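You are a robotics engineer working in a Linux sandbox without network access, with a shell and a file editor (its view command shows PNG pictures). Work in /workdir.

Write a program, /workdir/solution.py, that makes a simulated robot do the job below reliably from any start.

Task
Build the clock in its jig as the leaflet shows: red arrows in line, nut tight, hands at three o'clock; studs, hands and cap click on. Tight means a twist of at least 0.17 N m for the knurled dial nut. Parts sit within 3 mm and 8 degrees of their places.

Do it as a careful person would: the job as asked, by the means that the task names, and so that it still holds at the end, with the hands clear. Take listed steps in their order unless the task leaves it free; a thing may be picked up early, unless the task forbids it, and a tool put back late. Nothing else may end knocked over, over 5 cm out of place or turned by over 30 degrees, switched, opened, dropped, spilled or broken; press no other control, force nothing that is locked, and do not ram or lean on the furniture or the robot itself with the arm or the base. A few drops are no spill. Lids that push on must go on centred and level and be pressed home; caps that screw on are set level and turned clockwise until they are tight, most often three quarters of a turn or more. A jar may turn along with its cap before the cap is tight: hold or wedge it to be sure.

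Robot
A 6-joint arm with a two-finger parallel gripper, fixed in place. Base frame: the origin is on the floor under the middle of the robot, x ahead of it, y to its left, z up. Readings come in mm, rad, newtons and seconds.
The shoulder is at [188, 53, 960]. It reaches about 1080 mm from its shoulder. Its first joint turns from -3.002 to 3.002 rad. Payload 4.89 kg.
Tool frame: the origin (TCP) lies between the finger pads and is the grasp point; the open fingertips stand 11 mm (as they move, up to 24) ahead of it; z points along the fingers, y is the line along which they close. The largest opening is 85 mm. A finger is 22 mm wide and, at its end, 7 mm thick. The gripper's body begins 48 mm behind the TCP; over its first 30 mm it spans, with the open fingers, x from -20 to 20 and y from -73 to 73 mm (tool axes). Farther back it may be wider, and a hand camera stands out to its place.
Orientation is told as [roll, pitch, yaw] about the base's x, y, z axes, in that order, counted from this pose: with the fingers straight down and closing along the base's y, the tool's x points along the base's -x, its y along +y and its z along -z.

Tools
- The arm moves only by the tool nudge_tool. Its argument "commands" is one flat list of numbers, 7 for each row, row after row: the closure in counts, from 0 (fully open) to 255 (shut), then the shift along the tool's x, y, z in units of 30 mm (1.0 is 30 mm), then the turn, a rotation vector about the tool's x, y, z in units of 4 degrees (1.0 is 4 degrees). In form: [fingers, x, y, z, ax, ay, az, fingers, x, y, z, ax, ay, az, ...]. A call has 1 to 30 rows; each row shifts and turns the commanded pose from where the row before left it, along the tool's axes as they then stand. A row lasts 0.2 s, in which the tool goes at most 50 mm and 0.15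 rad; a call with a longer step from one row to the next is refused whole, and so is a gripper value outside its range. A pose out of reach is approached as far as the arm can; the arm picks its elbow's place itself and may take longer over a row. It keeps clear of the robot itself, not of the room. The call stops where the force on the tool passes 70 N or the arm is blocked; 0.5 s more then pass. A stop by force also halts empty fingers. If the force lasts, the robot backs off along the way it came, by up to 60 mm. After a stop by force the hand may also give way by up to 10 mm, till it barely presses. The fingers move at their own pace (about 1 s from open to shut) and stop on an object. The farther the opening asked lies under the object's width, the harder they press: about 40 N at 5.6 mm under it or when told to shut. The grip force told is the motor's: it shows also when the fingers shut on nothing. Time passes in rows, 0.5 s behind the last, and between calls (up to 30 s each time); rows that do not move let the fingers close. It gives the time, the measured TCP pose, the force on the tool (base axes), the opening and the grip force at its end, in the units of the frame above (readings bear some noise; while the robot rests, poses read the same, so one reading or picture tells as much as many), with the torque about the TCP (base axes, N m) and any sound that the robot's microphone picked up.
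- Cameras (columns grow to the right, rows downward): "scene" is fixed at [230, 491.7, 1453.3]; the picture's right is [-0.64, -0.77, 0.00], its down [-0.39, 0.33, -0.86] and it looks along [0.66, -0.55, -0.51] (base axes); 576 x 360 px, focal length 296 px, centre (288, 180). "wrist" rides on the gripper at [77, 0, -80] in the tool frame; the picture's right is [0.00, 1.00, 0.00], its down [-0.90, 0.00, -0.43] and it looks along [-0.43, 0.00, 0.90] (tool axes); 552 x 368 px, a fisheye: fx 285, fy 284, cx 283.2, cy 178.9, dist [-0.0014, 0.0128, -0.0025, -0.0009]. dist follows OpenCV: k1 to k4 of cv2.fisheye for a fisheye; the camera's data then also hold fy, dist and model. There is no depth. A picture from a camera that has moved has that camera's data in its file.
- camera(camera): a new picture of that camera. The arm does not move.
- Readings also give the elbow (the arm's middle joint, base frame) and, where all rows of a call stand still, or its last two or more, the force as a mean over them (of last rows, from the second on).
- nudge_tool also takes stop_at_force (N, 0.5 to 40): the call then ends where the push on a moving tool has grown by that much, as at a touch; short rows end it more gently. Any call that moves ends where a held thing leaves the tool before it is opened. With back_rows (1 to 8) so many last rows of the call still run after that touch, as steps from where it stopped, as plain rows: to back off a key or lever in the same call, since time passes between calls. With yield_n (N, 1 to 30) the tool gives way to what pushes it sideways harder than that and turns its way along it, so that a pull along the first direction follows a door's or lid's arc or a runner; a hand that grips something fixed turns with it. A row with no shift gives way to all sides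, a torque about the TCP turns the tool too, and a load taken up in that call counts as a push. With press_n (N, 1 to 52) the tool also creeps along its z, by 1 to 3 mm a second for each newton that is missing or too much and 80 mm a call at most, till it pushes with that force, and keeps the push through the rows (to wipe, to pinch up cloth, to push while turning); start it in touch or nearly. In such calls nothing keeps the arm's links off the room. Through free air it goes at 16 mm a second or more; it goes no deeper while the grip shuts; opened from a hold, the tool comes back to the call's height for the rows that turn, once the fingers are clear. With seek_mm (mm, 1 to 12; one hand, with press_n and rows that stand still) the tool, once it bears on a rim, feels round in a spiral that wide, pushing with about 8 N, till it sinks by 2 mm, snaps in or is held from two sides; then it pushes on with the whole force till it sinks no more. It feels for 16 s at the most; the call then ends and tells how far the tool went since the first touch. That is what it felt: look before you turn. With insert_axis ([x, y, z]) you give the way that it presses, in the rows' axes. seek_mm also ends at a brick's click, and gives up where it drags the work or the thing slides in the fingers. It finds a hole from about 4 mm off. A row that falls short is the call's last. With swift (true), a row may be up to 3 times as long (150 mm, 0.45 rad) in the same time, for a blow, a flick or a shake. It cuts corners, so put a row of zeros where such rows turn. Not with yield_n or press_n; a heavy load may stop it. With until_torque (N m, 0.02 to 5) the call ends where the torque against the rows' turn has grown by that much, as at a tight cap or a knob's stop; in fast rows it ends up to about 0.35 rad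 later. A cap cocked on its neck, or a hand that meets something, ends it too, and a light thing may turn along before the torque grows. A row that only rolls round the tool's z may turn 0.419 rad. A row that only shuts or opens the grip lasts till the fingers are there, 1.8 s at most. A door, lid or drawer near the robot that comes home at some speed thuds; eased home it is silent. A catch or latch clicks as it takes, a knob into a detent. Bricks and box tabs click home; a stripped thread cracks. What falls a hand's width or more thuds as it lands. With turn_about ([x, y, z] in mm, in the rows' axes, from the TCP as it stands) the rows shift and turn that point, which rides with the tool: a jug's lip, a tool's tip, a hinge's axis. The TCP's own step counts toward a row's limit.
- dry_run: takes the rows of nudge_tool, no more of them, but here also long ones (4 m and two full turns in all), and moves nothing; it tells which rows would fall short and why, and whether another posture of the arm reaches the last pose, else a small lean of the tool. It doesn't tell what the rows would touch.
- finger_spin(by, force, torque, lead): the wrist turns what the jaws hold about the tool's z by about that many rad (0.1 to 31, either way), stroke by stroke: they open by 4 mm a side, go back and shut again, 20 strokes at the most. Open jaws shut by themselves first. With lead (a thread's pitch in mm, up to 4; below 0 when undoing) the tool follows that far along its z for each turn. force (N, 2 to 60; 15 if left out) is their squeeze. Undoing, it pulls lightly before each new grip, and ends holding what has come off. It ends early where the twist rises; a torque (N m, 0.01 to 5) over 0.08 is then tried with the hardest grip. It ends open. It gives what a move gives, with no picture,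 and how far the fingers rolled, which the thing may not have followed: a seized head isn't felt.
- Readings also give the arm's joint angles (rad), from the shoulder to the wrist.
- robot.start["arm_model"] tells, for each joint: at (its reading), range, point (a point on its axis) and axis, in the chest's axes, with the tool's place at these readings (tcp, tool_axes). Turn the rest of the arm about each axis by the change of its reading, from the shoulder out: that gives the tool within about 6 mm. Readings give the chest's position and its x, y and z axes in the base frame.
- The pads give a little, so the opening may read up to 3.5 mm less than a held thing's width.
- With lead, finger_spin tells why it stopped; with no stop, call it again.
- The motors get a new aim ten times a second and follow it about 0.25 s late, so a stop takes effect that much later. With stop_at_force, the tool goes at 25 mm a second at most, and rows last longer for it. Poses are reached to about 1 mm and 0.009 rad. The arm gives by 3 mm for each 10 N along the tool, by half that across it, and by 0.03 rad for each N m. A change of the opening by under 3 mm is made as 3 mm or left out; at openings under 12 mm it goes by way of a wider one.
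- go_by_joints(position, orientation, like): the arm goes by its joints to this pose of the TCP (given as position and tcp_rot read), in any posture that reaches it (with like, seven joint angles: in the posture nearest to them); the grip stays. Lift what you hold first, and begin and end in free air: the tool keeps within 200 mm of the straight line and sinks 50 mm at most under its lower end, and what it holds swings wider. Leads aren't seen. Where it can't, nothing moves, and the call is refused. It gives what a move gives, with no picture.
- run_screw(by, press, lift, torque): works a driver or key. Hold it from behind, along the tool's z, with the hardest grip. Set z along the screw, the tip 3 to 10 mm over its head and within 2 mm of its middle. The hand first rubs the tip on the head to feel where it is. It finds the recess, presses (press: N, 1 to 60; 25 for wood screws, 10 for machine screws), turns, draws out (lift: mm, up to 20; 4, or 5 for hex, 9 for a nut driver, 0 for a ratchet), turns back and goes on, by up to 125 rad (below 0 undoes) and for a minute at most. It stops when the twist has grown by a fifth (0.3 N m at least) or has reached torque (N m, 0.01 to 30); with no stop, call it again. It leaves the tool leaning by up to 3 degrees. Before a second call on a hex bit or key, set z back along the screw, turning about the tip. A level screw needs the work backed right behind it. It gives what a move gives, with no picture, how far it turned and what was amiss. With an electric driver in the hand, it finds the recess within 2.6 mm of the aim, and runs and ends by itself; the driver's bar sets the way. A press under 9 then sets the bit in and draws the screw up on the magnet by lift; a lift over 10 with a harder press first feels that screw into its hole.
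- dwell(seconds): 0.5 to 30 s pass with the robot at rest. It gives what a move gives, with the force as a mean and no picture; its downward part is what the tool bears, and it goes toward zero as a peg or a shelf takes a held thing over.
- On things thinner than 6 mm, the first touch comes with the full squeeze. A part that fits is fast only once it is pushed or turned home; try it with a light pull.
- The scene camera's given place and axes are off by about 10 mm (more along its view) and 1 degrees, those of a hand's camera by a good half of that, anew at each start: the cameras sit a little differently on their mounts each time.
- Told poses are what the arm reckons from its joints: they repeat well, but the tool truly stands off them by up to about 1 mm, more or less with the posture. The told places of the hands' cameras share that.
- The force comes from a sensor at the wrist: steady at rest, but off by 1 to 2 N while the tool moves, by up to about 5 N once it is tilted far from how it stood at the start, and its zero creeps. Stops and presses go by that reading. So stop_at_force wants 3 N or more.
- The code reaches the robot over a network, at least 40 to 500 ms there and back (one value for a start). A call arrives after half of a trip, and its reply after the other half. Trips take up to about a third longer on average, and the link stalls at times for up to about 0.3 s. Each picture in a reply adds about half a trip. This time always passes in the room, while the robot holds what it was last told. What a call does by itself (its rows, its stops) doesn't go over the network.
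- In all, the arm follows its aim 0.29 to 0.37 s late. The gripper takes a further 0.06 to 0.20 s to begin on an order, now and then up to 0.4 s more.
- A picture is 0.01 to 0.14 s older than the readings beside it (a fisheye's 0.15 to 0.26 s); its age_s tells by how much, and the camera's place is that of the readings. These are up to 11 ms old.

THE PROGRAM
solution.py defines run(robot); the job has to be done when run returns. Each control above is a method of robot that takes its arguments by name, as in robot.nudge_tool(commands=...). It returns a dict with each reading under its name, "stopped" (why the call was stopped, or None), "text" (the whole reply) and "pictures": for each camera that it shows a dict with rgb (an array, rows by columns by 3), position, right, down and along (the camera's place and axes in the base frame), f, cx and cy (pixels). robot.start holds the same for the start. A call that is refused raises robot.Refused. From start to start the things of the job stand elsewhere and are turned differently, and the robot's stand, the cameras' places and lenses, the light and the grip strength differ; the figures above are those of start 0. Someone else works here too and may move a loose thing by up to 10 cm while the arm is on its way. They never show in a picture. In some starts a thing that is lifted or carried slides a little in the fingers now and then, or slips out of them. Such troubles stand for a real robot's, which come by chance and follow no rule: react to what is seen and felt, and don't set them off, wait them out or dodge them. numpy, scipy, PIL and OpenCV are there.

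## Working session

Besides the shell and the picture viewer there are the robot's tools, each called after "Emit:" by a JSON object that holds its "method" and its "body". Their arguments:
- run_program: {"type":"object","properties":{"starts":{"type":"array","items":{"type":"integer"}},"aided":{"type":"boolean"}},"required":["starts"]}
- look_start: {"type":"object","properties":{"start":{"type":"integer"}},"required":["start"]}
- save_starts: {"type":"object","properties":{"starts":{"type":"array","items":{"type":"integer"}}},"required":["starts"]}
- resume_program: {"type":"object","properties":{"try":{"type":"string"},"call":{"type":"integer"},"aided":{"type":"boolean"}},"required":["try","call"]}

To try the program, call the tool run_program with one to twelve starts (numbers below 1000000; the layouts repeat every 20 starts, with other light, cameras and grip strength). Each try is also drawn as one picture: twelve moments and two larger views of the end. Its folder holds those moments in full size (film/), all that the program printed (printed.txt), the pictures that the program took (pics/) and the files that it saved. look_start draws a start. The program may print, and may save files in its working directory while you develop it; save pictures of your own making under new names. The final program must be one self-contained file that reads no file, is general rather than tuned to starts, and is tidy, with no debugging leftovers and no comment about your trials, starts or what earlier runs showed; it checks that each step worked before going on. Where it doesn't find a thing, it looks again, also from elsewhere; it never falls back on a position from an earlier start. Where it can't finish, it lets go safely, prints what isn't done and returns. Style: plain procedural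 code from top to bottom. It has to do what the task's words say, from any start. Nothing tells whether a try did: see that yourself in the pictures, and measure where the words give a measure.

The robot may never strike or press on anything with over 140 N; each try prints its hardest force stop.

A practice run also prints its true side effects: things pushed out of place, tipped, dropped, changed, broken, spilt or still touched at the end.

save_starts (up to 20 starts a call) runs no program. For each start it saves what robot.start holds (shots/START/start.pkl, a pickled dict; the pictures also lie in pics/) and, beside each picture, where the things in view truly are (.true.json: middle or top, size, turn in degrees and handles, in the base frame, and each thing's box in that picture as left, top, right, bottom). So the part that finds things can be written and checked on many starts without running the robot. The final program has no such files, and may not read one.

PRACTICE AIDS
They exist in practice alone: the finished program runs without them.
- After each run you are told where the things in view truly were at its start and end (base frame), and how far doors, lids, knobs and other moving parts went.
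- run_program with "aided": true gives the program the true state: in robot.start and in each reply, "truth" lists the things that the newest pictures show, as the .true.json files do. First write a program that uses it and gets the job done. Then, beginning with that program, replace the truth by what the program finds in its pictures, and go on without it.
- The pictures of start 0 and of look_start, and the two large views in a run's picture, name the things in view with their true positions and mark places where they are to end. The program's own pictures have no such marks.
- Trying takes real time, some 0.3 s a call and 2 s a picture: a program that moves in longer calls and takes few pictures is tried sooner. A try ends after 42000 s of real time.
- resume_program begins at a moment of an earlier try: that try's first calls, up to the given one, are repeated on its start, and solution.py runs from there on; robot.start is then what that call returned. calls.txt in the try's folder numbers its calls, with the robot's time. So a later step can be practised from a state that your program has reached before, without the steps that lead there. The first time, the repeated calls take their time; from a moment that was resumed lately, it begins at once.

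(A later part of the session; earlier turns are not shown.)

```bash
cd /workdir && cat src/c_fitting.py src/c_search.py src/d_arm.py src/d_world.py
```

```text
# ---------------------------------------------------------------- matching shapes to pictures


def edge_strength(step, colour, level, shading):
    """How strongly a step between two colours speaks for an edge.

    A change of hue counts in full. A change of brightness, which may be a shadow, counts by the share `shading`.
    """
    hue = np.cross(step, colour) / level ** 2
    return np.concatenate([hue, shading * step.sum(axis=-1, keepdims=True) / (np.sqrt(3) * level)], axis=-1)


def trace_edges(view, shape, T, reach, blockers=()):
    """Look across each edge of the shape for the nearest clear edge in the picture."""
    eye = eye_of(view)
    distance = np.linalg.norm(eye - T[:3, 3])
    local, along, weight = edge_points(shape["solids"], carry(inverse(T), eye), max(distance / 140, shape["spacing"]))
    points = carry(T, local)
    keep = in_sight(view, points) & ~hidden(blockers, points, eye)
    seen = weight[keep].sum() / max(weight.sum(), 1e-9)
    if keep.sum() < 4:
        return None
    local, along, weight, points = local[keep], along[keep], weight[keep], points[keep]
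    pixels = project(view, points)
    tangent = project(view, carry(T, local + 0.1 * along)) - pixels
    weight = weight * np.linalg.norm(tangent, axis=1) * 10
    across = unit(tangent)[:, ::-1] * [1, -1]
    offsets = np.arange(-reach - 1.5, reach + 1.6, 0.5)
    line = pixels[:, None] + across[:, None] * offsets[None, :, None]
    sideways = unit(tangent)[:, None] * 0.8
    before, after = sample(view["smooth"], line - sideways), sample(view["smooth"], line + sideways)
    colours = (before + after) / 2
    level = np.linalg.norm(colours, axis=2).mean(axis=1)[:, None, None] + 30
    middle = colours[:, 2:-2]
    strength = np.linalg.norm(edge_strength((colours[:, 4:] - colours[:, :-4]), middle, level, shape["shading"]), axis=2)
    crosswise = np.linalg.norm(edge_strength((after - before)[:, 2:-2] * 1.25, middle, level, shape["shading"]), axis=2)
    offsets = offsets[2:-2]
    left, centre, right = strength[:, :-2], strength[:, 1:-1], strength[:, 2:]
    clear = (centre >= left) & (centre >= right) & (centre > 1.3 * crosswise[:, 1:-1])
    merit = clear * np.sqrt(centre) * np.exp(-0.5 * (offsets[1:-1] / (0.8 * reach)) ** 2)
    row, best = np.arange(len(pixels)), merit.argmax(axis=1)
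    bend = (2 * centre - left - right)[row, best] + 1e-9
    offset = offsets[1:-1][best] + 0.25 * np.clip((right - left)[row, best] / bend, -1, 1)
    peak = (centre * clear)[row, best]
    return dict(view=view, local=local, across=across, target=pixels + across * offset[:, None], miss=offset,
                weight=weight, trust=peak ** 2 / (peak ** 2 + 0.03 ** 2), seen=seen)


def edge_misses(traces, T, error=None):
    return np.concatenate([np.sum((project(t["view"], carry(T, t["local"]), error) - t["target"]) * t["across"], axis=1)
                           for t in traces])


def solve_robustly(misses, start, weight, prior, spread, scale):
    """Gauss-Newton steps on misses(x) in pixels, with outliers weighed down and x held near the prior."""
    x = start.copy()
    nudges = np.diag(np.minimum(spread, 1.0) * 1e-3)
    for _ in range(3):
        now = misses(x)
        slopes = np.stack([(misses(x + n) - now) / n.sum() for n in nudges], axis=1)
        w = weight / (1 + (now / scale) ** 2) ** 2
        hold = np.diag(1 / spread ** 2)
        x -= np.linalg.solve(slopes.T @ (slopes * w[:, None]) + hold, slopes.T @ (w * now) + hold @ (x - prior))
    return x


def support(traces):
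    """The share of a shape's edges that the pictures bear out."""
    total = sum(t["weight"].sum() for t in traces)
    return sum((t["weight"] * t["trust"] * np.exp(-0.5 * (t["miss"] / 0.9) ** 2)).sum() for t in traces) / max(total, 1e-9)


def fit(views, shape, T, spread, reaches=(5, 3, 2, 2), blockers=(), axes=np.eye(3)):
    """Refine a pose. spread: how far it may be off, in mm and degrees, along and about the axes."""
    def moved(x):
        turn = axes @ x[3:]
        return stepped(T, np.r_[axes @ x[:3], turn - shape["turned"] * (turn @ T[:3, 2]) * T[:3, 2]])

    spread = np.array(spread, float) * [1, 1, 1, *[np.pi / 180] * 3]
    step, traces = np.zeros(6), []
    for reach in (*reaches, None):
        traces = [t for t in (trace_edges(v, shape, moved(step), reach or 2, blockers) for v in views) if t]
        if not traces or reach is None:
            break
        weight = np.concatenate([t["weight"] * t["trust"] for t in traces]) / 4
        step = solve_robustly(lambda x: edge_misses(traces, moved(x)), step, weight, 0 * step, spread, 0.5 * reach)
    return moved(step), support(traces)
# ---------------------------------------------------------------- searching pictures for shapes

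# The table's colour as this camera shows it.
cast = np.ones(3)


def free_pixels(view):
    """A mask of the picture without the gripper, the borders and the lens's dark corners."""
    if "free" not in view:
        mask = np.zeros(view["rgb"].shape[:2], np.uint8)
        cv2.circle(mask, tuple(int(c) for c in view["centre"]), 300, 1, -1)
        mask[:3], mask[-3:], mask[:, :3], mask[:, -3:] = 0, 0, 0, 0
        for part in gripper_solids(view["opening"], 3.0)[:-1]:
            outline = project(view, carry(view["tool"], part["corners"]))
            cv2.fillConvexPoly(mask, cv2.convexHull(outline.astype(np.int32)), 0)
        view["free"] = mask
    return view["free"]


def learn_cast(views):
    """Take the commonest greyish colour at table height for neutral."""
    area = np.stack(np.meshgrid(np.arange(500, 800, 6.0), np.arange(-600, 350, 6.0), [TABLE]), axis=-1)[:, :, 0]
    found = []
    for view in views:
        pixels = project(view, area)
        found.append(sample(view["rgb"], pixels)[sample(free_pixels(view), pixels) > 0])
    found = np.vstack(found).astype(float) + 1
    found /= found.mean(axis=1, keepdims=True)
    cast[:] = np.median(found[np.ptp(found, axis=1) < 0.45], axis=0)


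HUES = dict(red=(358, 16), orange=(22, 11), brass=(42, 16), yellow=(52, 14), wood=(35, 25), blue=(225, 60))


def paint_map(view, paint):
    """How much each pixel looks like the paint, from 0 to 1."""
    if paint not in view:
        hue, saturation, value = cv2.split(cv2.cvtColor((view["rgb"] / cast).astype(np.float32), cv2.COLOR_RGB2HSV))
        saturation = saturation * value / (value + 6)
        if paint in HUES:
            middle, width = HUES[paint]
            least = 0.1 if paint in ("wood", "blue") else 0.35
            view[paint] = np.exp(-(wrap(hue - middle) / width) ** 4) * np.clip((saturation - least) / 0.45, 0, 1)
        else:
            low = np.clip(value * (1 - saturation), 0, 255)
            usual = cv2.medianBlur(low[::4, ::4].astype(np.uint8), 25).astype(np.float32)
            usual = cv2.resize(usual, low.shape[::-1]) + 1
            lighter = np.clip((low - usual) / np.clip(0.5 * (255 - usual), 15, 0.4 * usual + 15), 0, 1)
            view[paint] = lighter * np.clip(2 - saturation / 0.17, 0, 1)
    return view[paint]


def top_maps(views, area, height, cell, form, blockers):
    """Seen from above at one height over the ground, merged over the views: the edges' doubled directions, and the paint."""
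    x0, x1, y0, y1 = area
    size = int((x1 - x0) / cell / 8) * 8, int((y1 - y0) / cell / 8) * 8
    coarse = np.stack(np.meshgrid(x0 + cell * (np.arange(0, size[0], 8) + 3.5), y0 + cell * (np.arange(0, size[1], 8) + 3.5),
                                  [height], indexing="ij"), axis=-1)[:, :, 0]
    coarse[..., 2] += ground(coarse)
    total = np.zeros((*size, 4), np.float32)
    for view in views:
        rays = eye_of(view) - coarse
        distance = np.linalg.norm(rays, axis=-1)
        worth = (rays[..., 2] / distance) ** 4 * (300 / distance) ** 3
        worth[worth > 0.004] *= ~hidden(blockers, coarse[worth > 0.004], eye_of(view))
        pixels, weight = (cv2.resize(a.astype(np.float32), size[::-1]) for a in (project(view, coarse), worth))
        weight *= cv2.erode(sample(free_pixels(view), pixels), np.ones((5, 5)))
        rows, columns = np.nonzero(weight > 0.004)
        if len(rows) == 0:
            continue
        window = np.s_[rows.min():rows.max() + 1, columns.min():columns.max() + 1]
        colour = cv2.GaussianBlur(sample(view["rgb"], pixels[window]).astype(np.float32), (0, 0), 0.8)
        level_of = np.linalg.norm(colour, axis=2, keepdims=True) + 30
        dx, dy = (edge_strength(cv2.Sobel(colour, -1, *order) / 4, colour, level_of, form["shading"])
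                  for order in ((0, 1), (1, 0)))
        xx, yy, xy = (np.einsum("ijk,ijk->ij", a, b) for a, b in ((dx, dx), (dy, dy), (dx, dy)))
        strength = xx + yy + 0.035 ** 2
        paint = sample(paint_map(view, form["paint"]), pixels[window])
        total[window] += np.dstack([(xx - yy) / strength, 2 * xy / strength, paint, np.ones_like(paint)]) * weight[window][..., None]
    return total[..., :3] / (total[..., 3:] + 0.004)


def top_template(form, T, cell, half):
    """What top_maps would show of a shape that lies at the origin."""
    points, along, weight = edge_points(form["solids"], carry(inverse(T), 1e4 * UP), cell / 2)
    along = along @ T[:3, :3].T
    weight = weight * np.linalg.norm(along[:, :2], axis=1)
    doubled = 2 * np.arctan2(along[:, 1], along[:, 0])
    template = np.zeros((2 * half + 1, 2 * half + 1, 3), np.float32)
    rows, columns = (np.round(carry(T, points)[:, :2] / cell).astype(int) + half).T
    np.add.at(template, (rows, columns), -np.c_[np.cos(doubled), np.sin(doubled), 0 * doubled] * weight[:, None] / weight.sum())
    inside = np.zeros(template.shape[:2], np.uint8)
    for part in form["solids"]:
        if part["paint"]:
            outline = (carry(T, part["corners"])[:, 1::-1] / cell + half) * 16
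            cv2.fillConvexPoly(inside, cv2.convexHull(outline.astype(np.int32)), 1, shift=4)
    around = cv2.dilate(inside, np.ones((9, 9))) - cv2.dilate(inside, np.ones((3, 3)))
    template[..., 2] = inside / max(inside.sum(), 1) - around / max(around.sum(), 1)
    return template


def search(views, form, lying, area, height, cell, yaws, count, blur=0.7, blockers=()):
    """The likeliest poses of a shape in an area, best first, each with its score.

    lying is its pose on the ground at the origin without a turn; height is where it shows best.
    """
    maps = top_maps(views, area, height, cell, form, blockers)
    maps[..., :2] = cv2.GaussianBlur(maps[..., :2], (0, 0), blur) * max(1.0, blur)
    extent = max(np.linalg.norm(carry(lying, part["corners"])[:, :2], axis=1).max() for part in form["solids"])
    half = int(extent / cell) + 6
    best, best_yaw = np.full(maps.shape[:2], -1.0, np.float32), np.zeros(maps.shape[:2])
    for yaw in yaws:
        template = top_template(form, pose(yaw=yaw) @ lying, cell, half)
        score = sum(cv2.filter2D(maps[..., k], -1, template[..., k], borderType=cv2.BORDER_CONSTANT) for k in range(3))
        best_yaw[score > best] = yaw
        best = np.maximum(best, score)
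    found = []
    for _ in range(count):
        row, column = np.unravel_index(best.argmax(), best.shape)
        place = np.array([area[0] + row * cell, area[2] + column * cell, 0.0])
        found.append((pose(place + ground(place) * UP, best_yaw[row, column]) @ lying, best[row, column]))
        cv2.circle(best, (int(column), int(row)), int(max(0.5 * extent, 11) / cell), -1.0, -1)
    return found


def paint_share(views, form, T, blockers=()):
    """How much of the shape's painted parts shows that paint."""
    parts = [part["corners"] for part in form["solids"] if part["paint"]]
    if not parts:
        return 1.0
    points = carry(T, np.vstack([share * corners + (1 - share) * corners.mean(axis=0) for corners in parts for share in (0.3, 0.6)]))
    total = weight = 1e-9
    for view in views:
        seen = points[in_sight(view, points) & ~hidden(blockers, points, eye_of(view))]
        if len(seen):
            nearness = np.linalg.norm(eye_of(view) - T[:3, 3]) ** -2
            total += nearness * sample(paint_map(view, form["paint"]), project(view, seen)[None]).sum()
            weight += nearness * len(seen)
    return total / (weight + 1e-8)
# ---------------------------------------------------------------- the arm's build

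SHOULDER = np.array([60.0, 0.0, 960.0])
UPPER_ARM, FOREARM, SIDE_OFFSET, WRIST_LINK, HAND_LENGTH = 425.0, 392.0, 134.0, 100.0, 242.0

# aim: the commanded tool pose; tool: the measured one; counts: the commanded closure;
# wrist: 1, or -1 while the wrist is folded over, which lets the hand come in low and pointing outward;
# held: the name of the held part; grip: its pose in the tool's frame; load: balls that fill it;
# width: the opening at which it is held; snapped: whether it was heard to click on;
# offsets: the camera's told places in the tool's frame.
arm = dict(aim=None, tool=None, counts=0.0, reply=None, wrist=1, held=None, grip=None, load=(), width=0.0,
           snapped=False, offsets=[])


def cross(a, b):
    return np.array([a[1] * b[2] - a[2] * b[1], a[2] * b[0] - a[0] * b[2], a[0] * b[1] - a[1] * b[0]])


def arm_posture(place, ahead):
    """The arm's build for a TCP place and a finger direction."""
    wrist = place - HAND_LENGTH * ahead
    span = np.linalg.norm((wrist - SHOULDER)[:2])
    swing = heading(wrist - SHOULDER) - np.degrees(np.arcsin(min(1.0, SIDE_OFFSET / span)))
    outward, left = toward(swing), toward(swing + 90)
    link = unit(cross(ahead, left)) * arm["wrist"]
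    bend = wrist - WRIST_LINK * link
    forearm_end = bend - SIDE_OFFSET * left
    stretch = np.linalg.norm(forearm_end - SHOULDER)
    along = (forearm_end - SHOULDER) / stretch
    share = min((stretch ** 2 + UPPER_ARM ** 2 - FOREARM ** 2) / (2 * stretch), UPPER_ARM)
    elbow = SHOULDER + along * share + cross(along, left) * np.sqrt(UPPER_ARM ** 2 - share ** 2)
    forearm_dip, link_dip = (heading((v @ outward, -v[2])) for v in (forearm_end - elbow, link))
    return dict(wrist=wrist, bend=bend, forearm_end=forearm_end, elbow=elbow, link=link, left=left, span=span,
                stretch=stretch, fold=wrap(link_dip - forearm_dip + 10) - 10)


def wrist_roll(T):
    """The last joint's angle at a tool pose."""
    link = arm_posture(T[:3, 3], T[:3, 2])["link"]
    return np.degrees(np.arctan2(link @ T[:3, 1], -link @ T[:3, 0]))


def rolled_pose(place, ahead, roll):
    """The tool pose with this finger direction and this angle of the last joint."""
    link = arm_posture(place, ahead)["link"]
    T = pose(place)
    T[:3, :3] = np.c_[-link, cross(ahead, -link), ahead]
    return T @ pose(yaw=roll)


def within_reach(T):
    posture = arm_posture(T[:3, 3], T[:3, 2])
    return (230 < posture["stretch"] < UPPER_ARM + FOREARM - 12 and posture["span"] > 230 and -175 < posture["fold"] < 148
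            and abs(wrist_roll(T)) < 169 and abs(T[:3, 2] @ posture["left"]) < 0.96)
# ---------------------------------------------------------------- what stands where, and keeping clear of it

# world: the things whose poses are known; lost: where the others were last; built: the parts in the clock.
world, lost, built = {}, {}, []


def placed(form, T):
    """A shape's solids at a pose."""
    solids = []
    for part in form["solids"]:
        normals, corners = part["normals"] @ T[:3, :3].T, carry(T, part["corners"])
        solids.append(dict(part, corners=corners, normals=normals, offsets=part["offsets"] + normals @ T[:3, 3],
                           low=corners.min(axis=0), high=corners.max(axis=0)))
    return solids


def remember(name, form, T):
    solids = [part for part in placed(form, T) if not part["flat"]]
    world[name] = dict(form=form, pose=T, solids=solids, low=np.min([s["low"] for s in solids], axis=0),
                       high=np.max([s["high"] for s in solids], axis=0))


def forget(name):
    lost[name] = world.pop(name)["pose"]


def pose_of(name):
    return world[name]["pose"]


def ground(points):
    """The height of the table, plate or dial under the points."""
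    level = np.full(np.shape(points)[:-1], TABLE)
    for name, height in (("jig", PLATE), ("board", PLATE), ("dial", DIAL_FACE)):
        if name in world and (name != "dial" or name in built):
            plate = world[name]["solids"][0]
            level[(points @ plate["normals"][:-2].T < plate["offsets"][:-2]).all(axis=-1)] = height
    return level


def middle_of(name):
    return carry(pose_of(name), world[name]["form"]["middle"])


def solids_but(*names):
    return [s for name, thing in world.items() if name not in names for s in thing["solids"]]


def chain(start, end, count, mirror=((1, 1),)):
    """Balls (x, y, z, radius) along a line, with their mirror images in x and y."""
    return np.vstack([np.linspace(start, end, count) * [sx, sy, 1, 1] for sx, sy in mirror])


@lru_cache(maxsize=None)
def hand_balls(width):
    """Balls that fill the gripper and its camera, in the tool's frame."""
    half, tip = width / 2, fingertip(width)
    both, four = ((1, 1), (1, -1)), ((1, 1), (1, -1), (-1, 1), (-1, -1))
    knuckle = (6, 53.5 + 11 * (width / 85) ** 2, -65 - 0.2 * max(width - 24, 0), 9)
    return np.vstack([
        *[chain((-10.5, half + y, tip - z, 0.5), (10.5, half + y, tip - z, 0.5), 7, both)
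          for y, z in ((0.5, 0.5), (3.5, 0.5), (6.5, 0.5), (0.5, 4), (6.5, 4), (0.5, 8), (7, 8), (0.5, 13), (7, 13))],
        chain((7, half + 4, tip - 16, 4), (7, half + 4, tip - 36, 4), 4, four),
        chain((4, half + 6, tip - 15, 5), (4, half + 15, tip - 38, 10), 4, four),
        chain((6, half + 18, tip - 46, 9), knuckle, 4, four),
        chain(knuckle, (6, 32, -92, 10), 3, four),
        chain((12, half + 8, tip - 47, 8), (12, 14, -75, 8), 4, four),
        chain((0, 0, -70, 22), (0, 20, -72, 22), 2, both),
        [(*40 * toward(a)[:2], -88, 15) for a in range(0, 360, 45)],
        chain((0, 0, -110, 46), (0, 0, -290, 52), 6),
        chain((82, 0, -91, 24), (50, 0, -110, 24), 3)])


def filling(form, T):
    """Small balls that fill a shape at a pose."""
    step = max(4.0, form["size"] / 7)
    sides = [np.linspace(a, b, int((b - a) / step) + 2) for a, b in zip(form["corners"].min(axis=0), form["corners"].max(axis=0))]
    grid = np.array(list(product(*sides)))
    depth = np.min([(grid @ s["normals"].T - s["offsets"]).max(axis=1) for s in form["solids"]], axis=0)
    return np.c_[carry(T, grid), np.ones(len(grid))][depth < step / 2]


def body_balls(T, width, load=()):
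    """The hand, what it holds, the wrist and the forearm at a tool pose."""
    local = np.vstack([hand_balls(round(width)), np.reshape(load, (-1, 4))])
    posture = arm_posture(T[:3, 3], T[:3, 2])
    bend, end, elbow = posture["bend"], posture["forearm_end"], posture["elbow"]
    return np.vstack([np.c_[carry(T, local[:, :3]), local[:, 3]],
                      np.linspace([*posture["wrist"], 58], [*bend, 70], 3),
                      np.linspace([*bend, 70], [*end, 86], 3), np.linspace([*end, 70], [*elbow, 65], 5)])


def clearance(balls, but=(), enough=12.0, above=1):
    """The least room between the balls and the known things. Room above a thing counts `above` times."""
    least = enough
    reach = balls[:, 3:] + enough
    lows, highs = balls[:, :3] - reach, balls[:, :3] + reach
    for name, thing in world.items():
        if name in but:
            continue
        near = balls[((highs > thing["low"]) & (lows < thing["high"])).all(axis=1)]
        for s in thing["solids"] if len(near) else ():
            rooms = (near[:, :3] @ s["normals"].T - s["offsets"] - near[:, 3:]) * np.where(s["normals"][:, 2] > 0.95, above, 1)
            least = min(least, rooms.max(axis=1).min())
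    return least


def room_along(poses, width, load=(), but=(), enough=12.0, above=1):
    """The least room that the arm has on its way through the poses; far below zero if one is out of reach."""
    if not all(within_reach(T) for T in poses):
        return -1000.0
    return clearance(np.vstack([body_balls(T, width, load) for T in poses]), but, enough, above)
```

```bash
cd /workdir && cat src/e_motion.py src/f_looking.py
```

```text
# ---------------------------------------------------------------- moving the arm


class Setback(Exception):
    """A step did not go as it should."""


class Missing(Setback):
    """A thing was sought everywhere in vain."""


def note(reply):
    arm["reply"] = reply
    arm["tool"] = hand_pose(reply["position"], *np.degrees(reply["tcp_rot"][::-1]))
    arm["wrist"] = 1 if reply["joint angles"][5] > 0 else -1
    arm["snapped"] |= "snap" in str(reply.get("heard"))
    return reply


def opening():
    return arm["reply"]["grip_width"]


def counts_for(width):
    return float(np.clip((85.2 - width) / 0.3341, 0, 255))


def raised(T, by):
    return shifted(T, by * UP)


def between(A, B, share):
    """A pose on the straight way from A to B. Wide turns go the way round that the last joint allows."""
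    turn = wrist_roll(B) - wrist_roll(A)
    if angle_between(A, B) < 25 and abs(turn) < 180:
        return stepped(A, np.r_[B[:3, 3] - A[:3, 3], turn_between(A, B)] * share)
    mixed = A + (B - A) * share
    return rolled_pose(mixed[:3, 3], unit(mixed[:3, 2]), wrist_roll(A) + turn * share)


def line_to(start, goal, step=35.0, turn=7.0):
    count = int(max(1, np.ceil(gap(start, goal) / step), np.ceil(angle_between(start, goal) / turn)))
    while True:
        poses = [between(start, goal, i / count) for i in range(count + 1)]
        if max(angle_between(A, B) for A, B in zip(poses, poses[1:])) < 1.15 * turn or count > 150:
            return poses[1:]
        count += 1 + count // 4


def rows_for(poses, counts):
    rows, last = [], arm["aim"]
    for T, closure in zip(poses, counts):
        step = inverse(last) @ T
        rows += [closure, *(step[:3, 3] / 30), *(Rotation.from_matrix(step[:3, :3]).as_rotvec(degrees=True) / 4)]
        last = T
    return [float(x) for x in rows]


def follow(robot, poses, counts=None, **options):
    """Send the tool through the poses, a row each. True if it got to the last one unhindered."""
    counts = np.broadcast_to(arm["counts"] if counts is None else counts, len(poses))
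    for first in range(0, len(poses), 30):
        part = slice(first, first + 30)
        reply = note(robot.nudge_tool(commands=rows_for(poses[part], counts[part]), **options))
        arm["aim"], arm["counts"] = poses[part][-1], counts[part][-1]
        hindered = reply["stopped"] or gap(arm["aim"], arm["tool"]) > 10 or angle_between(arm["aim"], arm["tool"]) > 4
        if hindered or "press_n" in options:
            arm["aim"] = arm["tool"]
            return not hindered
    return True


def go(robot, goal, step=35.0, turn=7.0, **options):
    return follow(robot, line_to(arm["aim"], goal, step, turn), **options)


def set_fingers(robot, width):
    if abs(counts_for(width) - arm["counts"]) > 1:
        follow(robot, [arm["aim"]] * 2, counts_for(width))


def rest(robot):
    return note(robot.dwell(seconds=0.5))


def route(start, goal):
    """Poses that lead from start to goal clear of everything: straight, or up, across and down."""
    width, load = opening(), arm["load"]
    wanted = min(10.0, room_along([start, goal], width, load) - 0.5)
    ways = [[goal]]
    lower, higher = sorted([start[2, 3], goal[2, 3]])
    for height in sorted({max(lower, h) for h in (higher, higher + 25, higher + 60, 920.0, 1000.0, 1100.0)}):
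        over_start, over_goal = (raised(T, max(0.0, height - T[2, 3])) for T in (start, goal))
        middle = (start[:3, 3] + goal[:3, 3]) / 2
        bearing = heading(middle - SHOULDER)
        ahead = -UP if arm["wrist"] > 0 else unit(toward(bearing) - UP / 2)
        upright = rolled_pose(SHOULDER * [1, 1, 0] + (540 + 100 * ahead[0]) * toward(bearing) + max(height, 880) * UP, ahead,
                              (wrist_roll(start) + wrist_roll(goal)) / 2)
        ways += [[over_start, over_goal, goal], [over_start, upright, over_goal, goal], [upright, goal]]
    for way in ways:
        poses = []
        for corner in way:
            last = poses[-1] if poses else start
            if gap(last, corner) + angle_between(last, corner) > 0.01:
                poses += line_to(last, corner) + [corner] * 2
        steps = list(zip([start] + poses, poses))
        passed = poses + [between(A, B, 0.5) for A, B in steps] + [goal]
        midway = [T for T in passed if min(gap(T, start), gap(T, goal)) > 45]
        if (all(angle_between(A, B) < 8.4 for A, B in steps) and room_along(passed, width, load) >= max(wanted, -20)
                and (wanted >= 10 or not midway or room_along(midway, width, load) >= 10)):
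            return poses or [goal]
    return None


def travel(robot, goal):
    poses = route(arm["aim"], goal)
    if poses is None:
        raise Setback("there is no clear way")
    if not follow(robot, poses):
        raise Setback(f"the arm was stopped on its way ({arm['reply']['stopped']})")


def fold_wrist(robot, side):
    """Bring the wrist to its usual side (1) or fold it over (-1), high up, by way of the fingers pointing left."""
    if arm["wrist"] == side:
        return
    centre = SHOULDER + [420, 0, 140]
    swing = -np.degrees(np.arcsin(SIDE_OFFSET / 420))
    ahead = toward(swing + 90 - 25 * side)
    gate = rolled_pose(centre + HAND_LENGTH * ahead, ahead, 0)
    travel(robot, gate)
    beyond = turned_about(centre, UP, 50 * side) @ gate
    like = np.array(rest(robot)["joint angles"]) * [1, 1, 1, 1, 1, -1, 1]
    angles = Rotation.from_matrix((beyond @ FINGERS_DOWN)[:3, :3]).as_euler("xyz")
    note(robot.go_by_joints(position=beyond[:3, 3].tolist(), orientation=angles.tolist(), like=like.tolist()))
    arm["aim"] = arm["tool"]
    if arm["wrist"] != side:
        raise Setback("the wrist did not fold")


def look(robot):
    """A wrist picture of the arm at rest in free air, or barely touching."""
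    rest(robot)
    view = new_view(robot.camera(camera="wrist")["pictures"]["wrist"], arm["tool"], opening())
    # The camera's place is told more finely than the tool's, so the tool's is worked out from it.
    arm["offsets"].append(inverse(view["tool"]) @ view["told"])
    offset = pose(np.mean(arm["offsets"], axis=0)[:3, 3])
    offset[:3, :3] = Rotation.from_matrix(np.array(arm["offsets"])[:, :3, :3]).mean().as_matrix()
    arm["tool"] = view["tool"] = view["told"] @ inverse(offset)
    if gap(arm["aim"], arm["tool"]) > 1.5 or angle_between(arm["aim"], arm["tool"]) > 0.7:
        arm["aim"] = arm["tool"]
    return view
# ---------------------------------------------------------------- looking for things

# How far a pose may be off, in mm and degrees: of a thing that lies flat, and of one that may lean on another.
LYING = np.array([3, 3, 0.4, 0.2, 0.2, 10])
LEANING = np.array([3, 3, 3, 10, 10, 10])


def viewpoint(point, distance, yaw, pitch, roll=0.0):
    """The tool pose from which the camera sees a point in the free middle of its picture."""
    T = hand_pose((0, 0, 0), yaw, pitch, roll)
    T[:3, 3] = point - carry(T, np.array([77, 0, -80]) + distance * unit(np.array([-0.36, 0, 0.93])))
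    return T


def look_at(robot, point, distance, turn, pitch, roll=0.0, but=()):
    """A picture of a point, from as near to the wished pose as is free. turn counts from straight outward."""
    outward = heading(point - SHOULDER)
    options = product((0, 25, 50, 90, 140), (0, -20, 20, -40, 40, -70, 70), (0, 12, -12, 25, 38, 50))
    for farther, turned, lean in sorted(options, key=lambda o: 0.6 * o[0] + 0.5 * abs(o[1]) + abs(o[2])):
        T = viewpoint(point, distance + farther, outward + turn + turned, pitch, roll)
        T = turned_about(point, toward(outward - 90), lean) @ T
        if T[2, 2] > -0.6 or room_along([T], opening(), arm["load"]) < 11:
            continue
        if hidden(solids_but("unknown", *but), point[None] + 12 * UP, carry(T, (77, 0, -80)))[0]:
            continue
        poses = route(arm["aim"], T)
        if poses and follow(robot, poses):
            return [look(robot)]
    return []


def close_views(robot, name, T, turns=(-110, 0, 110)):
    """Pictures of a thing from near by."""
    form = FORMS[name]
    point, distance = carry(T, form["middle"]), max(145.0, 110 + form["size"])
    turns = sorted(turns, reverse=bool(wrist_roll(arm["aim"]) < 0))
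    return [view for turn in turns for view in look_at(robot, point, distance, turn, -4, but=[name, *built])]


def calibrate(views, jig):
    """Find how the camera sits on its mount, together with the jig's pose."""
    spread = np.r_[8, 8, 12, np.radians([1.5, 1.5, 1.5]), 20, 20, 0.3, np.radians([0.1, 0.1, 3])]
    x = np.r_[mount, np.zeros(6)]
    for reach, share in ((16, 0.3), (12, 0.5), (12, 1), (8, 1), (5, 1), (3, 1), (2, 1), (2, 1)):
        chosen = views[:max(3, int(share * len(views)))]
        form = JIG if reach < 6 else dict(JIG, solids=JIG["solids"][:2])
        traces = [t for t in (trace_edges(v, form, stepped(jig, x[6:]), reach) for v in chosen) if t]
        weight = np.concatenate([t["weight"] * t["trust"] for t in traces]) / 4
        x = solve_robustly(lambda x: edge_misses(traces, stepped(jig, x[6:]), x[:6]), x, weight, 0 * x, spread, 0.5 * reach)
        mount[:] = x[:6]
    for view in views:
        view.pop("free", None)
    return stepped(jig, x[6:]), support(traces)


def remember_bench(jig, leaflet):
    remember("jig", JIG, jig)
    remember("room", ROOM, jig)
    remember("leaflet", LEAFLET, leaflet)


def expect_unknown(height):
    """Keep the hand this high over the table while things on it are still unseen."""
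    remember("unknown", shape([box(-260, 400, -700, 700, -8, height - 8)]), pose_of("jig"))


def find_bench(robot):
    """Find the jig and the leaflet, and set the camera right by the jig. Returns the pictures taken."""
    views = []
    for x, z in ((500, 1050), (430, 1120), (540, 1100)):
        for y in sorted((200, -120, -440), reverse=bool(arm["tool"][1, 3] > -120)):
            go(robot, hand_pose((x, y, z)))
            views.append(look(robot))
        learn_cast(views)
        world.clear()
        mount[:] = 0
        jig = search(views, JIG, pose((0, 0, 8)), (380, 1060, -560, 300), 8, 2.5, range(-12, 13, 4), 1, blur=2)[0][0]
        x, y = jig[:2, 3]
        area = (x + 110, x + 380, y - 480, y + 480)
        leaflet = search(views, LEAFLET_FOOT, UPRIGHT, area, 0, 2.5, range(-16, 17, 2), 1, blur=2)[0][0]
        leaflet, _ = fit(views, LEAFLET, leaflet, [15, 30, 5, 0.5, 0.5, 3], (14, 8, 4))
        remember_bench(jig, shifted(leaflet, (-25, 0, 0)))
        expect_unknown(70)
        near = [view for way in ((320, 0, 20), (280, -60, 5), (260, -120, 10), (200, -90, 0, 20), (210, 0, -15),
                                 (190, 0, 30), (200, 60, 0, -20), (250, 110, 10))
                for view in look_at(robot, carry(jig, (15, 0, 0)), *way)]
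        jig, quality = calibrate(near + views, jig)
        if quality > 0.55:
            remember_bench(jig, fit(views + near, LEAFLET, leaflet, [15, 30, 1, 0.5, 0.5, 3], (10, 5, 3))[0])
            return near + views
    raise Setback("the jig is not to be seen")


def tour(robot, attempt):
    """Pictures of the whole table, from other places at each attempt."""
    aside, turn = ((0, 0), (80, 45), (-50, -45))[attempt % 3]
    rows = ((-120, (-520, -340, -160, 40, 260)), (130, (260, 0, -180, -350, -520)))
    return [view for x, ys in rows for y in ys
            for view in look_at(robot, carry(pose_of("jig"), (x + aside / 2, y + aside, -8)), 270, turn, 12, but=FORMS)]


def blockers_of(name):
    return solids_but("room", "unknown", "jig", "board", name)


def likeness(views, name, T, spread, reaches=(5, 3, 2, 2)):
    """The pose refined, and how well edges and paint bear it out, from 0 to 1."""
    blockers = blockers_of(name) + [s for plate in {"jig", "board"} & set(world) - {name} for s in world[plate]["solids"]]
    T, edges = fit(views, FORMS[name], T, spread, reaches, blockers)
    return T, edges * min(1.0, paint_share(views, FORMS[name], T, blockers) / 0.45)


def recognise(views, name, T):
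    """Try the ways in which the thing may lie at about this pose, and take the best."""
    form = FORMS[name]
    middle, guesses, spread = carry(T, form["middle"]), [T], LYING
    if "stud" in name:
        head = carry(T, (0, 0, 5.5))
        guesses = [pose(head, yaw) @ pose(-head) @ T for yaw in range(0, 360, 30)]
    elif name == "hanger":
        spread = LEANING
        guesses = [pose(middle + up * UP, heading(T[:3, 0]) + yaw, pitch) @ pose(-form["middle"])
                   for yaw in (0, 180) for up in (0, 5, 10) for pitch in (-5, -22.5, -35)]
    elif name == "dial":
        red = [paint_share(views, shape([dict(DIAL["solids"][1], paint=1)]), T @ pose(yaw=yaw))
               for yaw in range(0, 360, 3)]
        guesses = [T @ pose(yaw=3 * np.argmax(np.convolve(red[-1:] + red + red[:1], [1, 1, 1], "valid")))]
    elif "hand" in name:
        guesses, spread = [T, raised(T, 7)], LEANING
    T = max((likeness(views, name, guess, spread, (7, 4, 2)) for guess in guesses), key=lambda found: found[1])[0]
    return likeness(views, name, T, spread)


def nearest_views(views, point, count=4):
    showing = [view for view in views if in_sight(view, point[None], 6)[0]]
    return sorted(showing, key=lambda view: np.linalg.norm(eye_of(view) - point))[:count]


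def candidates(views, name, barren=()):
    """Poses at which the pictures seem to show the thing, best first, but for places that were looked at in vain."""
    form = FORMS[name]
    x, y = pose_of("jig")[:2, 3]
    big = form["size"] > 80
    area = (x - 330, x + 400, y - 650, y + 500) if big else (x - 218, x + 340, y - 630, y + 330)
    lying = raised(form["rests"][0], 28 * (name == "dial"))
    height = dict(dial=34, board=8, movement=18, hanger=10).get(name, 15 if "hand" in name else 8)
    found = search(views, form, lying, area, height, 2.5 if big else 1.25, range(0, 360, form["turn"]), len(barren) + (2 if big else 6),
                   2 if big else 0.7, blockers_of(name))
    found = [(T, score) for T, score in found if all(gap(T, other) > 8 for other in barren)]
    merit = [score * (0.3 + likeness(nearest_views(views, carry(T, form["middle"])), name, T, LEANING, (5, 3))[1])
             for T, score in found]
    return [found[i][0] for i in np.argsort(merit)[::-1]]


def identify(robot, name, T):
    """Look closely at a place, and remember the thing if it is there."""
    T, quality = recognise(close_views(robot, name, T), name, T)
    if quality > 0.42:
        remember(name, FORMS[name], T)
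        if name == "dial" and T[2, 3] > TABLE + 26 and gap(T, pose_of("jig")) > 100:
            remember("dial rest", DIAL_REST, T)
    return quality > 0.42


def seen_in_place(views, name):
    """False if the pictures show the place where a thing was, without the thing."""
    showing = [view for view in nearest_views(views, middle_of(name))
               if not hidden(blockers_of(name), middle_of(name)[None] + 7 * UP, eye_of(view))[0]]
    return not showing or likeness(showing, name, pose_of(name), LYING / 2, (3, 2))[1] > 0.28


def take_stock(robot, loose, views):
    """Make sure of where the loose things are; what these pictures don't show is sought all over the table."""
    barren = {name: [] for name in loose}
    for attempt in range(4):
        for name in loose:
            if name in world and not seen_in_place(views, name):
                forget(name)
        for name in loose:
            missing = [other for other in loose if other not in world and FORMS[other] is FORMS[name]]
            if name in missing[:1]:
                expect_unknown(30 if "movement" in world and "dial" in world else 60)
                for T in candidates(views, name, barren[name][-4:])[:len(missing) + 1]:
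                    if missing and identify(robot, missing[0], T):
                        missing.pop(0)
                    elif missing:
                        barren[name].append(T)
        if all(name in world for name in loose) or attempt == 3:
            break
        views = tour(robot, attempt)
    world.pop("unknown", None)
```

```bash
cd /workdir && cat src/g_grasps.py src/h_handling.py
```

```text
# ---------------------------------------------------------------- choosing grasps
# A grasp holds the tool's pose in the part's frame, the part's pose in the tool's frame once the pads have
# centred it, its width, the opening on the way in, and a cost that is weighed against millimetres of room.

AMPLE_ROOM = 4.0
LEANS = (0, -15, 15, -30, 30, -45, 45)


def pinch(point, width, spin, lean, aside=0.0):
    """A tool pose whose pads close on the upright through a point, with their lowest corner at its height."""
    T = hand_pose((0, 0, 0), spin, lean)
    side = 1 if lean <= 0 else -1
    corner = point - side * toward(spin) * (11 * (1 - abs(lean) / 45) + aside)
    return shifted(T, corner - carry(T, (11 * side, 0, fingertip(width))))


def grasp_variants(tool, width, cost, exact=True):
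    """The grasp with a wide opening, and with narrow ones for cramped places."""
    return [dict(tool=tool @ pose((0, off, 0)), grip=inverse(tool), width=width, open=width + margin, cost=cost + extra,
                 exact=exact)
            for margin, off, extra in ((10, 0, 0), (6, 0, 0.3), (7, 2, 0.6), (7, -2, 0.6))]


def exact_grasps(name):
    """Grasps in which a part's pose is sure enough to fit it."""
    if name == "movement":
        ways = [(pinch((0, 0, floor), 55.2, spin, lean), 55.2, abs(lean) / 20)
                for spin, lean, floor in product((0, 90, 180, 270), LEANS, (7.5, 2))]
    elif name == "hanger":
        ways = [(pinch((x, 0, floor), 24, spin, lean), 24, abs(lean) / 40 + abs(x - 20) / 20 + (floor + 5.5) / 4)
                for spin, lean, x, floor in product((0, 180), LEANS, (20, 26, 12, 4, -2), (-5.5, -3))]
    elif "stud" in name:
        ways = [(pinch((6.3 - 22 * np.sin(np.radians(slope)), 0, -0.3), 13.8, 180, 90 - slope, 11 * (1 - slope / 45)),
                 13.8, abs(slope - 15) / 10) for slope in (15, 18, 11)]
    elif "hand" in name:
        ways = [(pinch((0, 0, 1.3), 13.2, spin + skew, lean), 13.2, abs(lean) / 20 + abs(skew) / 12)
                for spin, skew, lean in product((0, 180), (0, -10, 10), LEANS)]
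    else:
        width = 23.7 if name == "nut" else 12.9
        ways = [(pinch((0, 0, 1.3), width, spin, lean, aside), width, abs(lean) / 15 + abs(aside) / 8)
                for spin, lean, aside in product(range(0, 360, 20), LEANS, (0, -6, 6)) if lean == 0 or aside == 0]
    return [grasp for way in ways for grasp in grasp_variants(*way)]


def skewed_hanger_grasps():
    """Grasps of the hanger as it lies, with a wide opening: the pads turn it straight as they close."""
    T = pose_of("hanger")
    grasps = []
    for spin, lean, point in product((0, 180), LEANS, carry(T, [(17, 0, -6.5), (23, 0, -6.5), (30, 0, -13)])):
        tool = pinch(point, 24, heading(T[:3, 0]) + spin, lean)
        grasps += [dict(tool=inverse(T) @ turned_about(point, UP, skew) @ tool, grip=inverse(tool) @ T, width=24,
                        open=34 + 1.1 * abs(skew), cost=1 + abs(lean) / 40 + abs(skew) / 20, exact=False)
                   for skew in (0, -15, 15, -30, 30, -40, 40)]
    return grasps


def rough_grasps(name):
    """Grasps of a part as it lies, from any side: good enough to put it somewhere else."""
    if name == "hanger":
        return skewed_hanger_grasps()
    if FORMS[name]["size"] > 15 or tilt_of(pose_of(name)) < 45:
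        return []
    T = pose_of(name)
    corners, centre = carry(T, FORMS[name]["corners"]), carry(T, (0, 0, 5))
    grasps = []
    for skew, lean, aside, floor in product(range(0, 360, 15), LEANS, (0, -6, 6), (1, 4)):
        spin = heading(T[:3, 2]) + skew
        across = toward(spin + 90)
        span = (corners - centre) @ across
        point = centre + across * (span.max() + span.min()) / 2
        point[2] = corners[:, 2].min() + floor
        if lean == 0 or (aside == 0 and floor == 1):
            cost = 0.3 + abs(lean) / 30 + abs(aside) / 12 + floor / 5 + 0.8 * bool(skew % 90) + 0.3 * bool(skew % 180)
            grasps += grasp_variants(inverse(T) @ pinch(point, np.ptp(span), spin, lean, aside), np.ptp(span), cost, False)
    return grasps


def room_to_pick(name, T, grasp):
    tool = T @ grasp["tool"]
    room = room_along([raised(tool, z) for z in (1, 8, 20, 45)], grasp["open"], enough=AMPLE_ROOM, above=3)
    if room > -5:
        room = min(room, room_along([raised(tool, 1)], grasp["width"], but=[name], enough=AMPLE_ROOM, above=3))
    return room


def room_to_place(name, tool, width):
    poses = [raised(tool, z) for z in (1, 12, 35, 70)]
    return room_along(poses, width + 6, but=[name], enough=AMPLE_ROOM, above=3)


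def best_goal(name, grip, width, goals):
    """The pose among the goals to which a part in this grip is best brought, with the room there and the merit."""
    best = (None, -1000.0, -1000.0)
    options = [(cost + abs(wrist_roll(goal @ inverse(grip))) / 400, goal) for goal, cost in goals]
    for cost, goal in sorted(options, key=lambda option: option[0]):
        if AMPLE_ROOM - cost < best[2]:
            break
        room = room_to_place(name, goal @ inverse(grip), width)
        if room - cost > best[2]:
            best = (goal, room, room - cost)
    return best


def best_grasp(name, grasps, goals):
    """The grasp that leaves the most room both where the part lies and at one of the goals, and that room."""
    T = pose_of(name)
    best, best_room, best_merit = None, -1000.0, -4.0
    options = [(grasp["cost"] + abs(wrist_roll(T @ grasp["tool"])) / 400, grasp) for grasp in grasps]
    for cost, grasp in sorted(options, key=lambda option: option[0]):
        if AMPLE_ROOM - cost < best_merit:
            break
        room = room_to_pick(name, T, grasp)
        if room - cost > best_merit and room > -1:
            room = min(room, best_goal(name, grasp["grip"], grasp["width"], goals)[1])
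            if room - cost > best_merit:
                best, best_room, best_merit = grasp, room, room - cost
    return best, best_room


def free_spots(name):
    """Places on the table where a part can lie with room all round, in easy reach and out of the work's way."""
    jig = pose_of("jig")
    spots = []
    for x, y in product(range(-170, 140, 20), range(-540, 480, 20)):
        spot = carry(jig, (x, y, TABLE - PLATE))
        distance = np.linalg.norm((spot - SHOULDER)[:2])
        if np.hypot(x, y) > 150 and 400 < distance < 800:
            ring = np.array([[*spot[:2], TABLE + z, 0.0] for z in (4, 30)])
            room = clearance(ring, ("room", "unknown", name), 100) - FORMS[name]["size"]
            spots.append((max(0, 45 - room) / 5 + max(0, distance - 700) / 100 + 1.5 * (y > -100), spot))
    return spots


def parking_goals(name, lying, near):
    """Poses on free spots for a part that lies this way, with their costs."""
    spots = sorted(((cost + np.linalg.norm(spot - near) / 400, spot) for cost, spot in free_spots(name)), key=lambda s: s[0])
    chosen = []
    for cost, spot in spots:
        if len(chosen) < 3 and all(np.linalg.norm(spot - other) > 70 for _, other in chosen):
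            chosen.append((cost, spot))
    return [(pose(spot, yaw) @ lying, cost - chosen[0][0]) for cost, spot in chosen for yaw in range(0, 360, 30)]


# The dial is pinched at its rim with the fingers one over the other. They come in sloping, so that
# the hand clears the table, and raise the rim until the dial lies along them.
DIAL_SLOPE, DIAL_TILT, DIAL_DROP, DIAL_GAP = 25.0, 7.5, 13.5, 24.0


def tipped(T, bearing, point, angle):
    """The motion that raises the side of the dial at this bearing, about a point given from that side."""
    side = T @ pose(yaw=bearing)
    return turned_about(carry(side, point), -side[:3, 1], angle)


def rim_tool(bearing, flip):
    """The tool's pose in the dial's frame."""
    return pose(yaw=bearing) @ pose((83, 0, 3), pitch=-90) @ pose(yaw=90 * flip)


def dial_pick_pose(dial, bearing, flip, raised_by):
    level = tipped(dial, bearing, (72, 0, 3), DIAL_SLOPE - raised_by) @ dial @ rim_tool(bearing, flip)
    return tipped(dial, bearing, (-48, 0, 0), raised_by) @ level


def dial_over_seat(seat, bearing):
    return raised(tipped(seat, bearing, (0, 0, 0), DIAL_TILT) @ seat, DIAL_DROP)


def dial_release_poses(tool, seat, bearing):
    """The hand lets the rim down on the posts as it slopes again, and then draws back."""
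    start, side = carry(tool, (0, 0, 16)), seat @ pose(yaw=bearing)
    way = carry(side, (77, 0, 3)) - start
    poses = [shifted(turned_about(start, -side[:3, 1], (DIAL_SLOPE - DIAL_TILT) * share) @ tool, way * share)
             for share in np.linspace(0.1, 1, 10)]
    return poses + [poses[-1] @ pose((0, 0, -back)) for back in (8, 16, 24, 32, 40)]


def best_rim_grasp(dial, seat, but=()):
    """The wrist's side, the bearing and the camera's side that leave most room on the rest and on the jig, and that room."""
    options, now = [], arm["wrist"]
    for arm["wrist"], bearing, flip in product((1, -1), range(0, 360, 5), (1, -1)):
        holding = dial_over_seat(seat, bearing) @ rim_tool(bearing, flip)
        room = room_along([holding, raised(holding, 30), raised(holding, 70)], 8, but=["dial", *but], above=3)
        if room > -5:
            picking = [dial_pick_pose(dial, bearing, flip, angle) for angle in (0, 12, DIAL_SLOPE)]
            start = picking[0] @ pose((0, 0, -40))
            leaving = dial_release_poses(holding, seat, bearing)
            poses = picking + [start, raised(start, 50), raised(picking[-1], 60), raised(leaving[-1], 60)] + leaving[2::3]
            wide = room_along(poses, DIAL_GAP, but=["dial", *but], above=3)
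            askew = max(abs(T[:3, 2] @ arm_posture(T[:3, 3], T[:3, 2])["left"]) for T in (holding, start, picking[-1]))
            merit = min(room, wide) + wide / 10 - 2 * askew ** 4 - abs(wrist_roll(holding)) / 400 + 0.3 * arm["wrist"]
            options.append((merit, arm["wrist"], bearing, flip, min(room, wide)))
    arm["wrist"] = now
    return max(options, default=(0, 1, 0, 1, -1000.0))[1:]


def seats(name):
    """The poses in which a part belongs in the clock, with their costs."""
    jig = pose_of("jig")
    twelve = heading(jig[:3, 0])
    if name == "movement":
        return [(pose(jig[:3, 3], twelve), 0)]
    if "stud" in name:
        holes = [carry(pose_of("dial"), hole + 6 * UP) for hole in STUD_HOLES]
        taken = [middle_of(other) for other in BRASS_STUDS if other in world and other != name]
        free = [hole for hole in holes[1:] if all(np.linalg.norm(hole - stud) > 8 for stud in taken)]
        return [(pose(holes[0] if name == "white stud" else free[0], yaw), 0) for yaw in range(0, 360, 10)]
    height = {"hanger": 18, "dial": 20, "nut": 26, "hour hand": 38, "minute hand": 45, "cap": 52}[name]
    place = [*carry(pose_of("movement"), height * UP)[:2], jig[2, 3] + height]
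    if "hand" in name:
        twelve = heading(pose_of("dial")[:3, 0])
    yaws = range(0, 360, 20) if FORMS[name]["turned"] else [twelve - 90 * (name == "hour hand")]
    return [(pose(place, yaw), 0) for yaw in yaws]


def releases(name):
    """The poses in which a part is let go: over its seat by as much as the fingers or its own fit keep it from it."""
    height = {"movement": 2.5, "hanger": 6.0, "nut": 5.7}.get(name, 1.0)
    return [(raised(T, height), cost) for T, cost in seats(name)]
# ---------------------------------------------------------------- taking, carrying and setting down


def correct(robot, goal):
    """Move by what is missing to the goal; the arm takes its aim in whole millimetres. False if nothing is."""
    missing = np.round(0.8 * (goal[:3, 3] - arm["tool"][:3, 3]))
    if not missing.any() and angle_between(arm["tool"], goal) < 0.6:
        return False
    go(robot, stepped(arm["aim"], np.r_[missing, turn_between(arm["tool"], goal)]), step=10, turn=4)
    return True


def descend(robot, goal, step=2):
    """Go straight down to the goal's height, or until something is touched twice. Returns the height that is left."""
    for tries in range(6):
        before = arm["tool"][2, 3]
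        arrived = go(robot, raised(arm["aim"], goal[2, 3] - before), step=step, stop_at_force=5)
        left = arm["tool"][2, 3] - goal[2, 3]
        if arrived or left < 2 or (tries and before - arm["tool"][2, 3] < 1):
            break
        step = 1
    return left


def rise(robot, by):
    if not go(robot, raised(arm["aim"], by), step=9):
        raise Setback(f"the arm was stopped as it rose ({arm['reply']['stopped']})")


def push_down(robot, force, rows=6, **options):
    follow(robot, [arm["aim"]] * rows, press_n=force, insert_axis=(-arm["aim"][2, :3]).tolist(), **options)


def sight_again(robot, name, spread):
    """Make sure that a part is still in its place, and take its pose from here."""
    T, quality = likeness([look(robot)], name, pose_of(name), spread)
    if quality < 0.3 or gap(T, pose_of(name)) > 3:
        forget(name)
        raise Setback(f"the {name} is no longer where it was")
    remember(name, FORMS[name], T)


def hold(name, grip):
    arm.update(held=name, grip=grip, load=filling(FORMS[name], grip))


def empty_hand():
    lost[arm["held"]] = arm["tool"] @ arm["grip"]
    arm.update(held=None, grip=None, load=())


def shut_on(robot, name, grip, width):
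    set_fingers(robot, 0)
    forget(name)
    if not width - 4.5 < opening() < width + 4:
        missed = opening()
        set_fingers(robot, max(missed, width) + 8)
        raise Setback(f"the fingers closed to {missed} mm on the {name}")
    hold(name, grip)
    arm.update(width=opening(), snapped=False)


def let_go(robot):
    set_fingers(robot, arm["width"] + 7)
    empty_hand()


def still_held():
    return opening() > arm["width"] / 2


def check_grip(view):
    """See how the part sits in the fingers.

    One picture tells little along the line of sight, so a slide that way has to fit clearly better than none.
    """
    name, grip, tool = arm["held"], arm["grip"], view["tool"]
    if not still_held():
        raise Setback(f"the {name} has slipped out")
    form = FORMS[name]
    middle = carry(tool @ grip, form["middle"])
    sight = unit(middle - eye_of(view))
    axes = np.c_[cross(tool[:3, 1], sight), tool[:3, 1], sight]
    spread = [3, 1, 2, 1, 1, 1] if name == "dial" else [1.5, 0.3, 0.2, 1, 2, 1]
    tips, swing = carry(tool, (0, 0, fingertip(arm["width"]) - 4)), 2 if name == "dial" else 8
    slides = [(0, 0, 0), (0, 0, 2.5), (0, 0, 5), (0, 0, -2.5), (2.5, 0, 0), (-2.5, 0, 0), (5, 0, 0), (-5, 0, 0)]
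    best, best_quality = tool @ grip, fit([view], form, tool @ grip, spread, ())[1]
    best_merit = best_quality + 0.02
    for slide, angle in product(slides, (0, -swing, swing, -2 * swing, 2 * swing)):
        guess = shifted(turned_about(tips, tool[:3, 1], angle) @ tool @ grip, tool[:3, :3] @ slide)
        T, quality = fit([view], form, guess, spread, (4, 3, 2, 2), axes=axes)
        along = abs((carry(T, form["middle"]) - middle) @ sight) * (name != "dial")
        merit = quality - min(0.03 * along + 0.006 * angle_between(T, tool @ grip), 0.15)
        if merit > best_merit:
            best, best_quality, best_merit = T, quality, merit
    hold(name, inverse(tool) @ best)
    return best_quality


def pick(robot, name, grasp):
    set_fingers(robot, grasp["open"])
    travel(robot, raised(pose_of(name) @ grasp["tool"], 35))
    sight_again(robot, name, [1.5, 1.5, 0.3, 0.3, 0.3, 2])
    tool = pose_of(name) @ grasp["tool"]
    correct(robot, raised(tool, 35))
    if descend(robot, tool) > 3:
        forget(name)
        raise Setback(f"the fingers met something over the {name}")
    off = (inverse(arm["tool"]) @ tool)[:3, 3] * [1, 0, 1]
    shut_on(robot, name, pose(off) @ grasp["grip"], grasp["width"])
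    rise(robot, 45)
    if grasp["exact"]:
        check_grip(look(robot))


def put_down(robot):
    """Lay the held part on a free spot."""
    name = arm["held"]
    goals = parking_goals(name, FORMS[name]["rests"][0], arm["tool"][:3, 3])
    goal, room, _ = best_goal(name, arm["grip"], arm["width"], goals)
    if room < -20:
        raise Setback(f"there is no place for the {name}")
    tool = goal @ inverse(arm["grip"])
    travel(robot, raised(tool, 25))
    descend(robot, raised(tool, -2))
    let_go(robot)
    rise(robot, 40)


def track_clock(views, blockers=()):
    """Follow the clock, which has some play in its jig, as these pictures show it."""
    names = built or ["jig"]
    frame = pose_of(names[0])
    whole = shape([part for name in names for part in placed(world[name]["form"], inverse(frame) @ pose_of(name))], 1.2, 0.4)
    spread = [1.5, 1.5, 0.4, 0.05, 0.05, 2] if built else [1, 1, 0.2, 0.02, 0.02, 0.02]
    T, quality = fit(views, whole, frame, spread, (5, 3, 2, 2), [*blockers, *solids_but("room", *names)])
    if quality > 0.3:
        for name in names:
            remember(name, world[name]["form"], T @ inverse(frame) @ pose_of(name))
    return quality


def hover(robot, goal_of, height):
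    """Hold the part exactly this high over the pose that goal_of() gives. Returns the tool's pose down there."""
    travel(robot, raised(goal_of() @ inverse(arm["grip"]), height + 20))
    for turn in range(4):
        view = look(robot)
        check_grip(view)
        track_clock([view], placed(FORMS[arm["held"]], view["tool"] @ arm["grip"]))
        home = goal_of() @ inverse(arm["grip"])
        if turn == 3 or not correct(robot, raised(home, height)):
            return home


def lower_into_place(robot, home, slack):
    """Lower the held part until it is within slack of home, feeling for the hole where it bears on a rim."""
    for _ in range(3):
        if descend(robot, home, 1) <= slack or arm["snapped"] or not still_held():
            break
        push_down(robot, 8, rows=2, seek_mm=2)
        if arm["tool"][2, 3] - home[2, 3] <= slack or np.linalg.norm((arm["tool"] - home)[:2, 3]) > 3.5:
            break
    return still_held() and (arm["snapped"] or arm["tool"][2, 3] - home[2, 3] <= slack)


def recover(robot):
    """After a setback: back off upward, put down what is still held, and unfold the wrist."""
    rest(robot)
    arm["aim"] = arm["tool"]
    if arm["held"] and not still_held():
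        empty_hand()
    go(robot, raised(arm["aim"], np.clip(900 - arm["aim"][2, 3], 5, 50)), step=5, stop_at_force=15)
    if arm["held"]:
        put_down(robot)
    fold_wrist(robot, 1)
```

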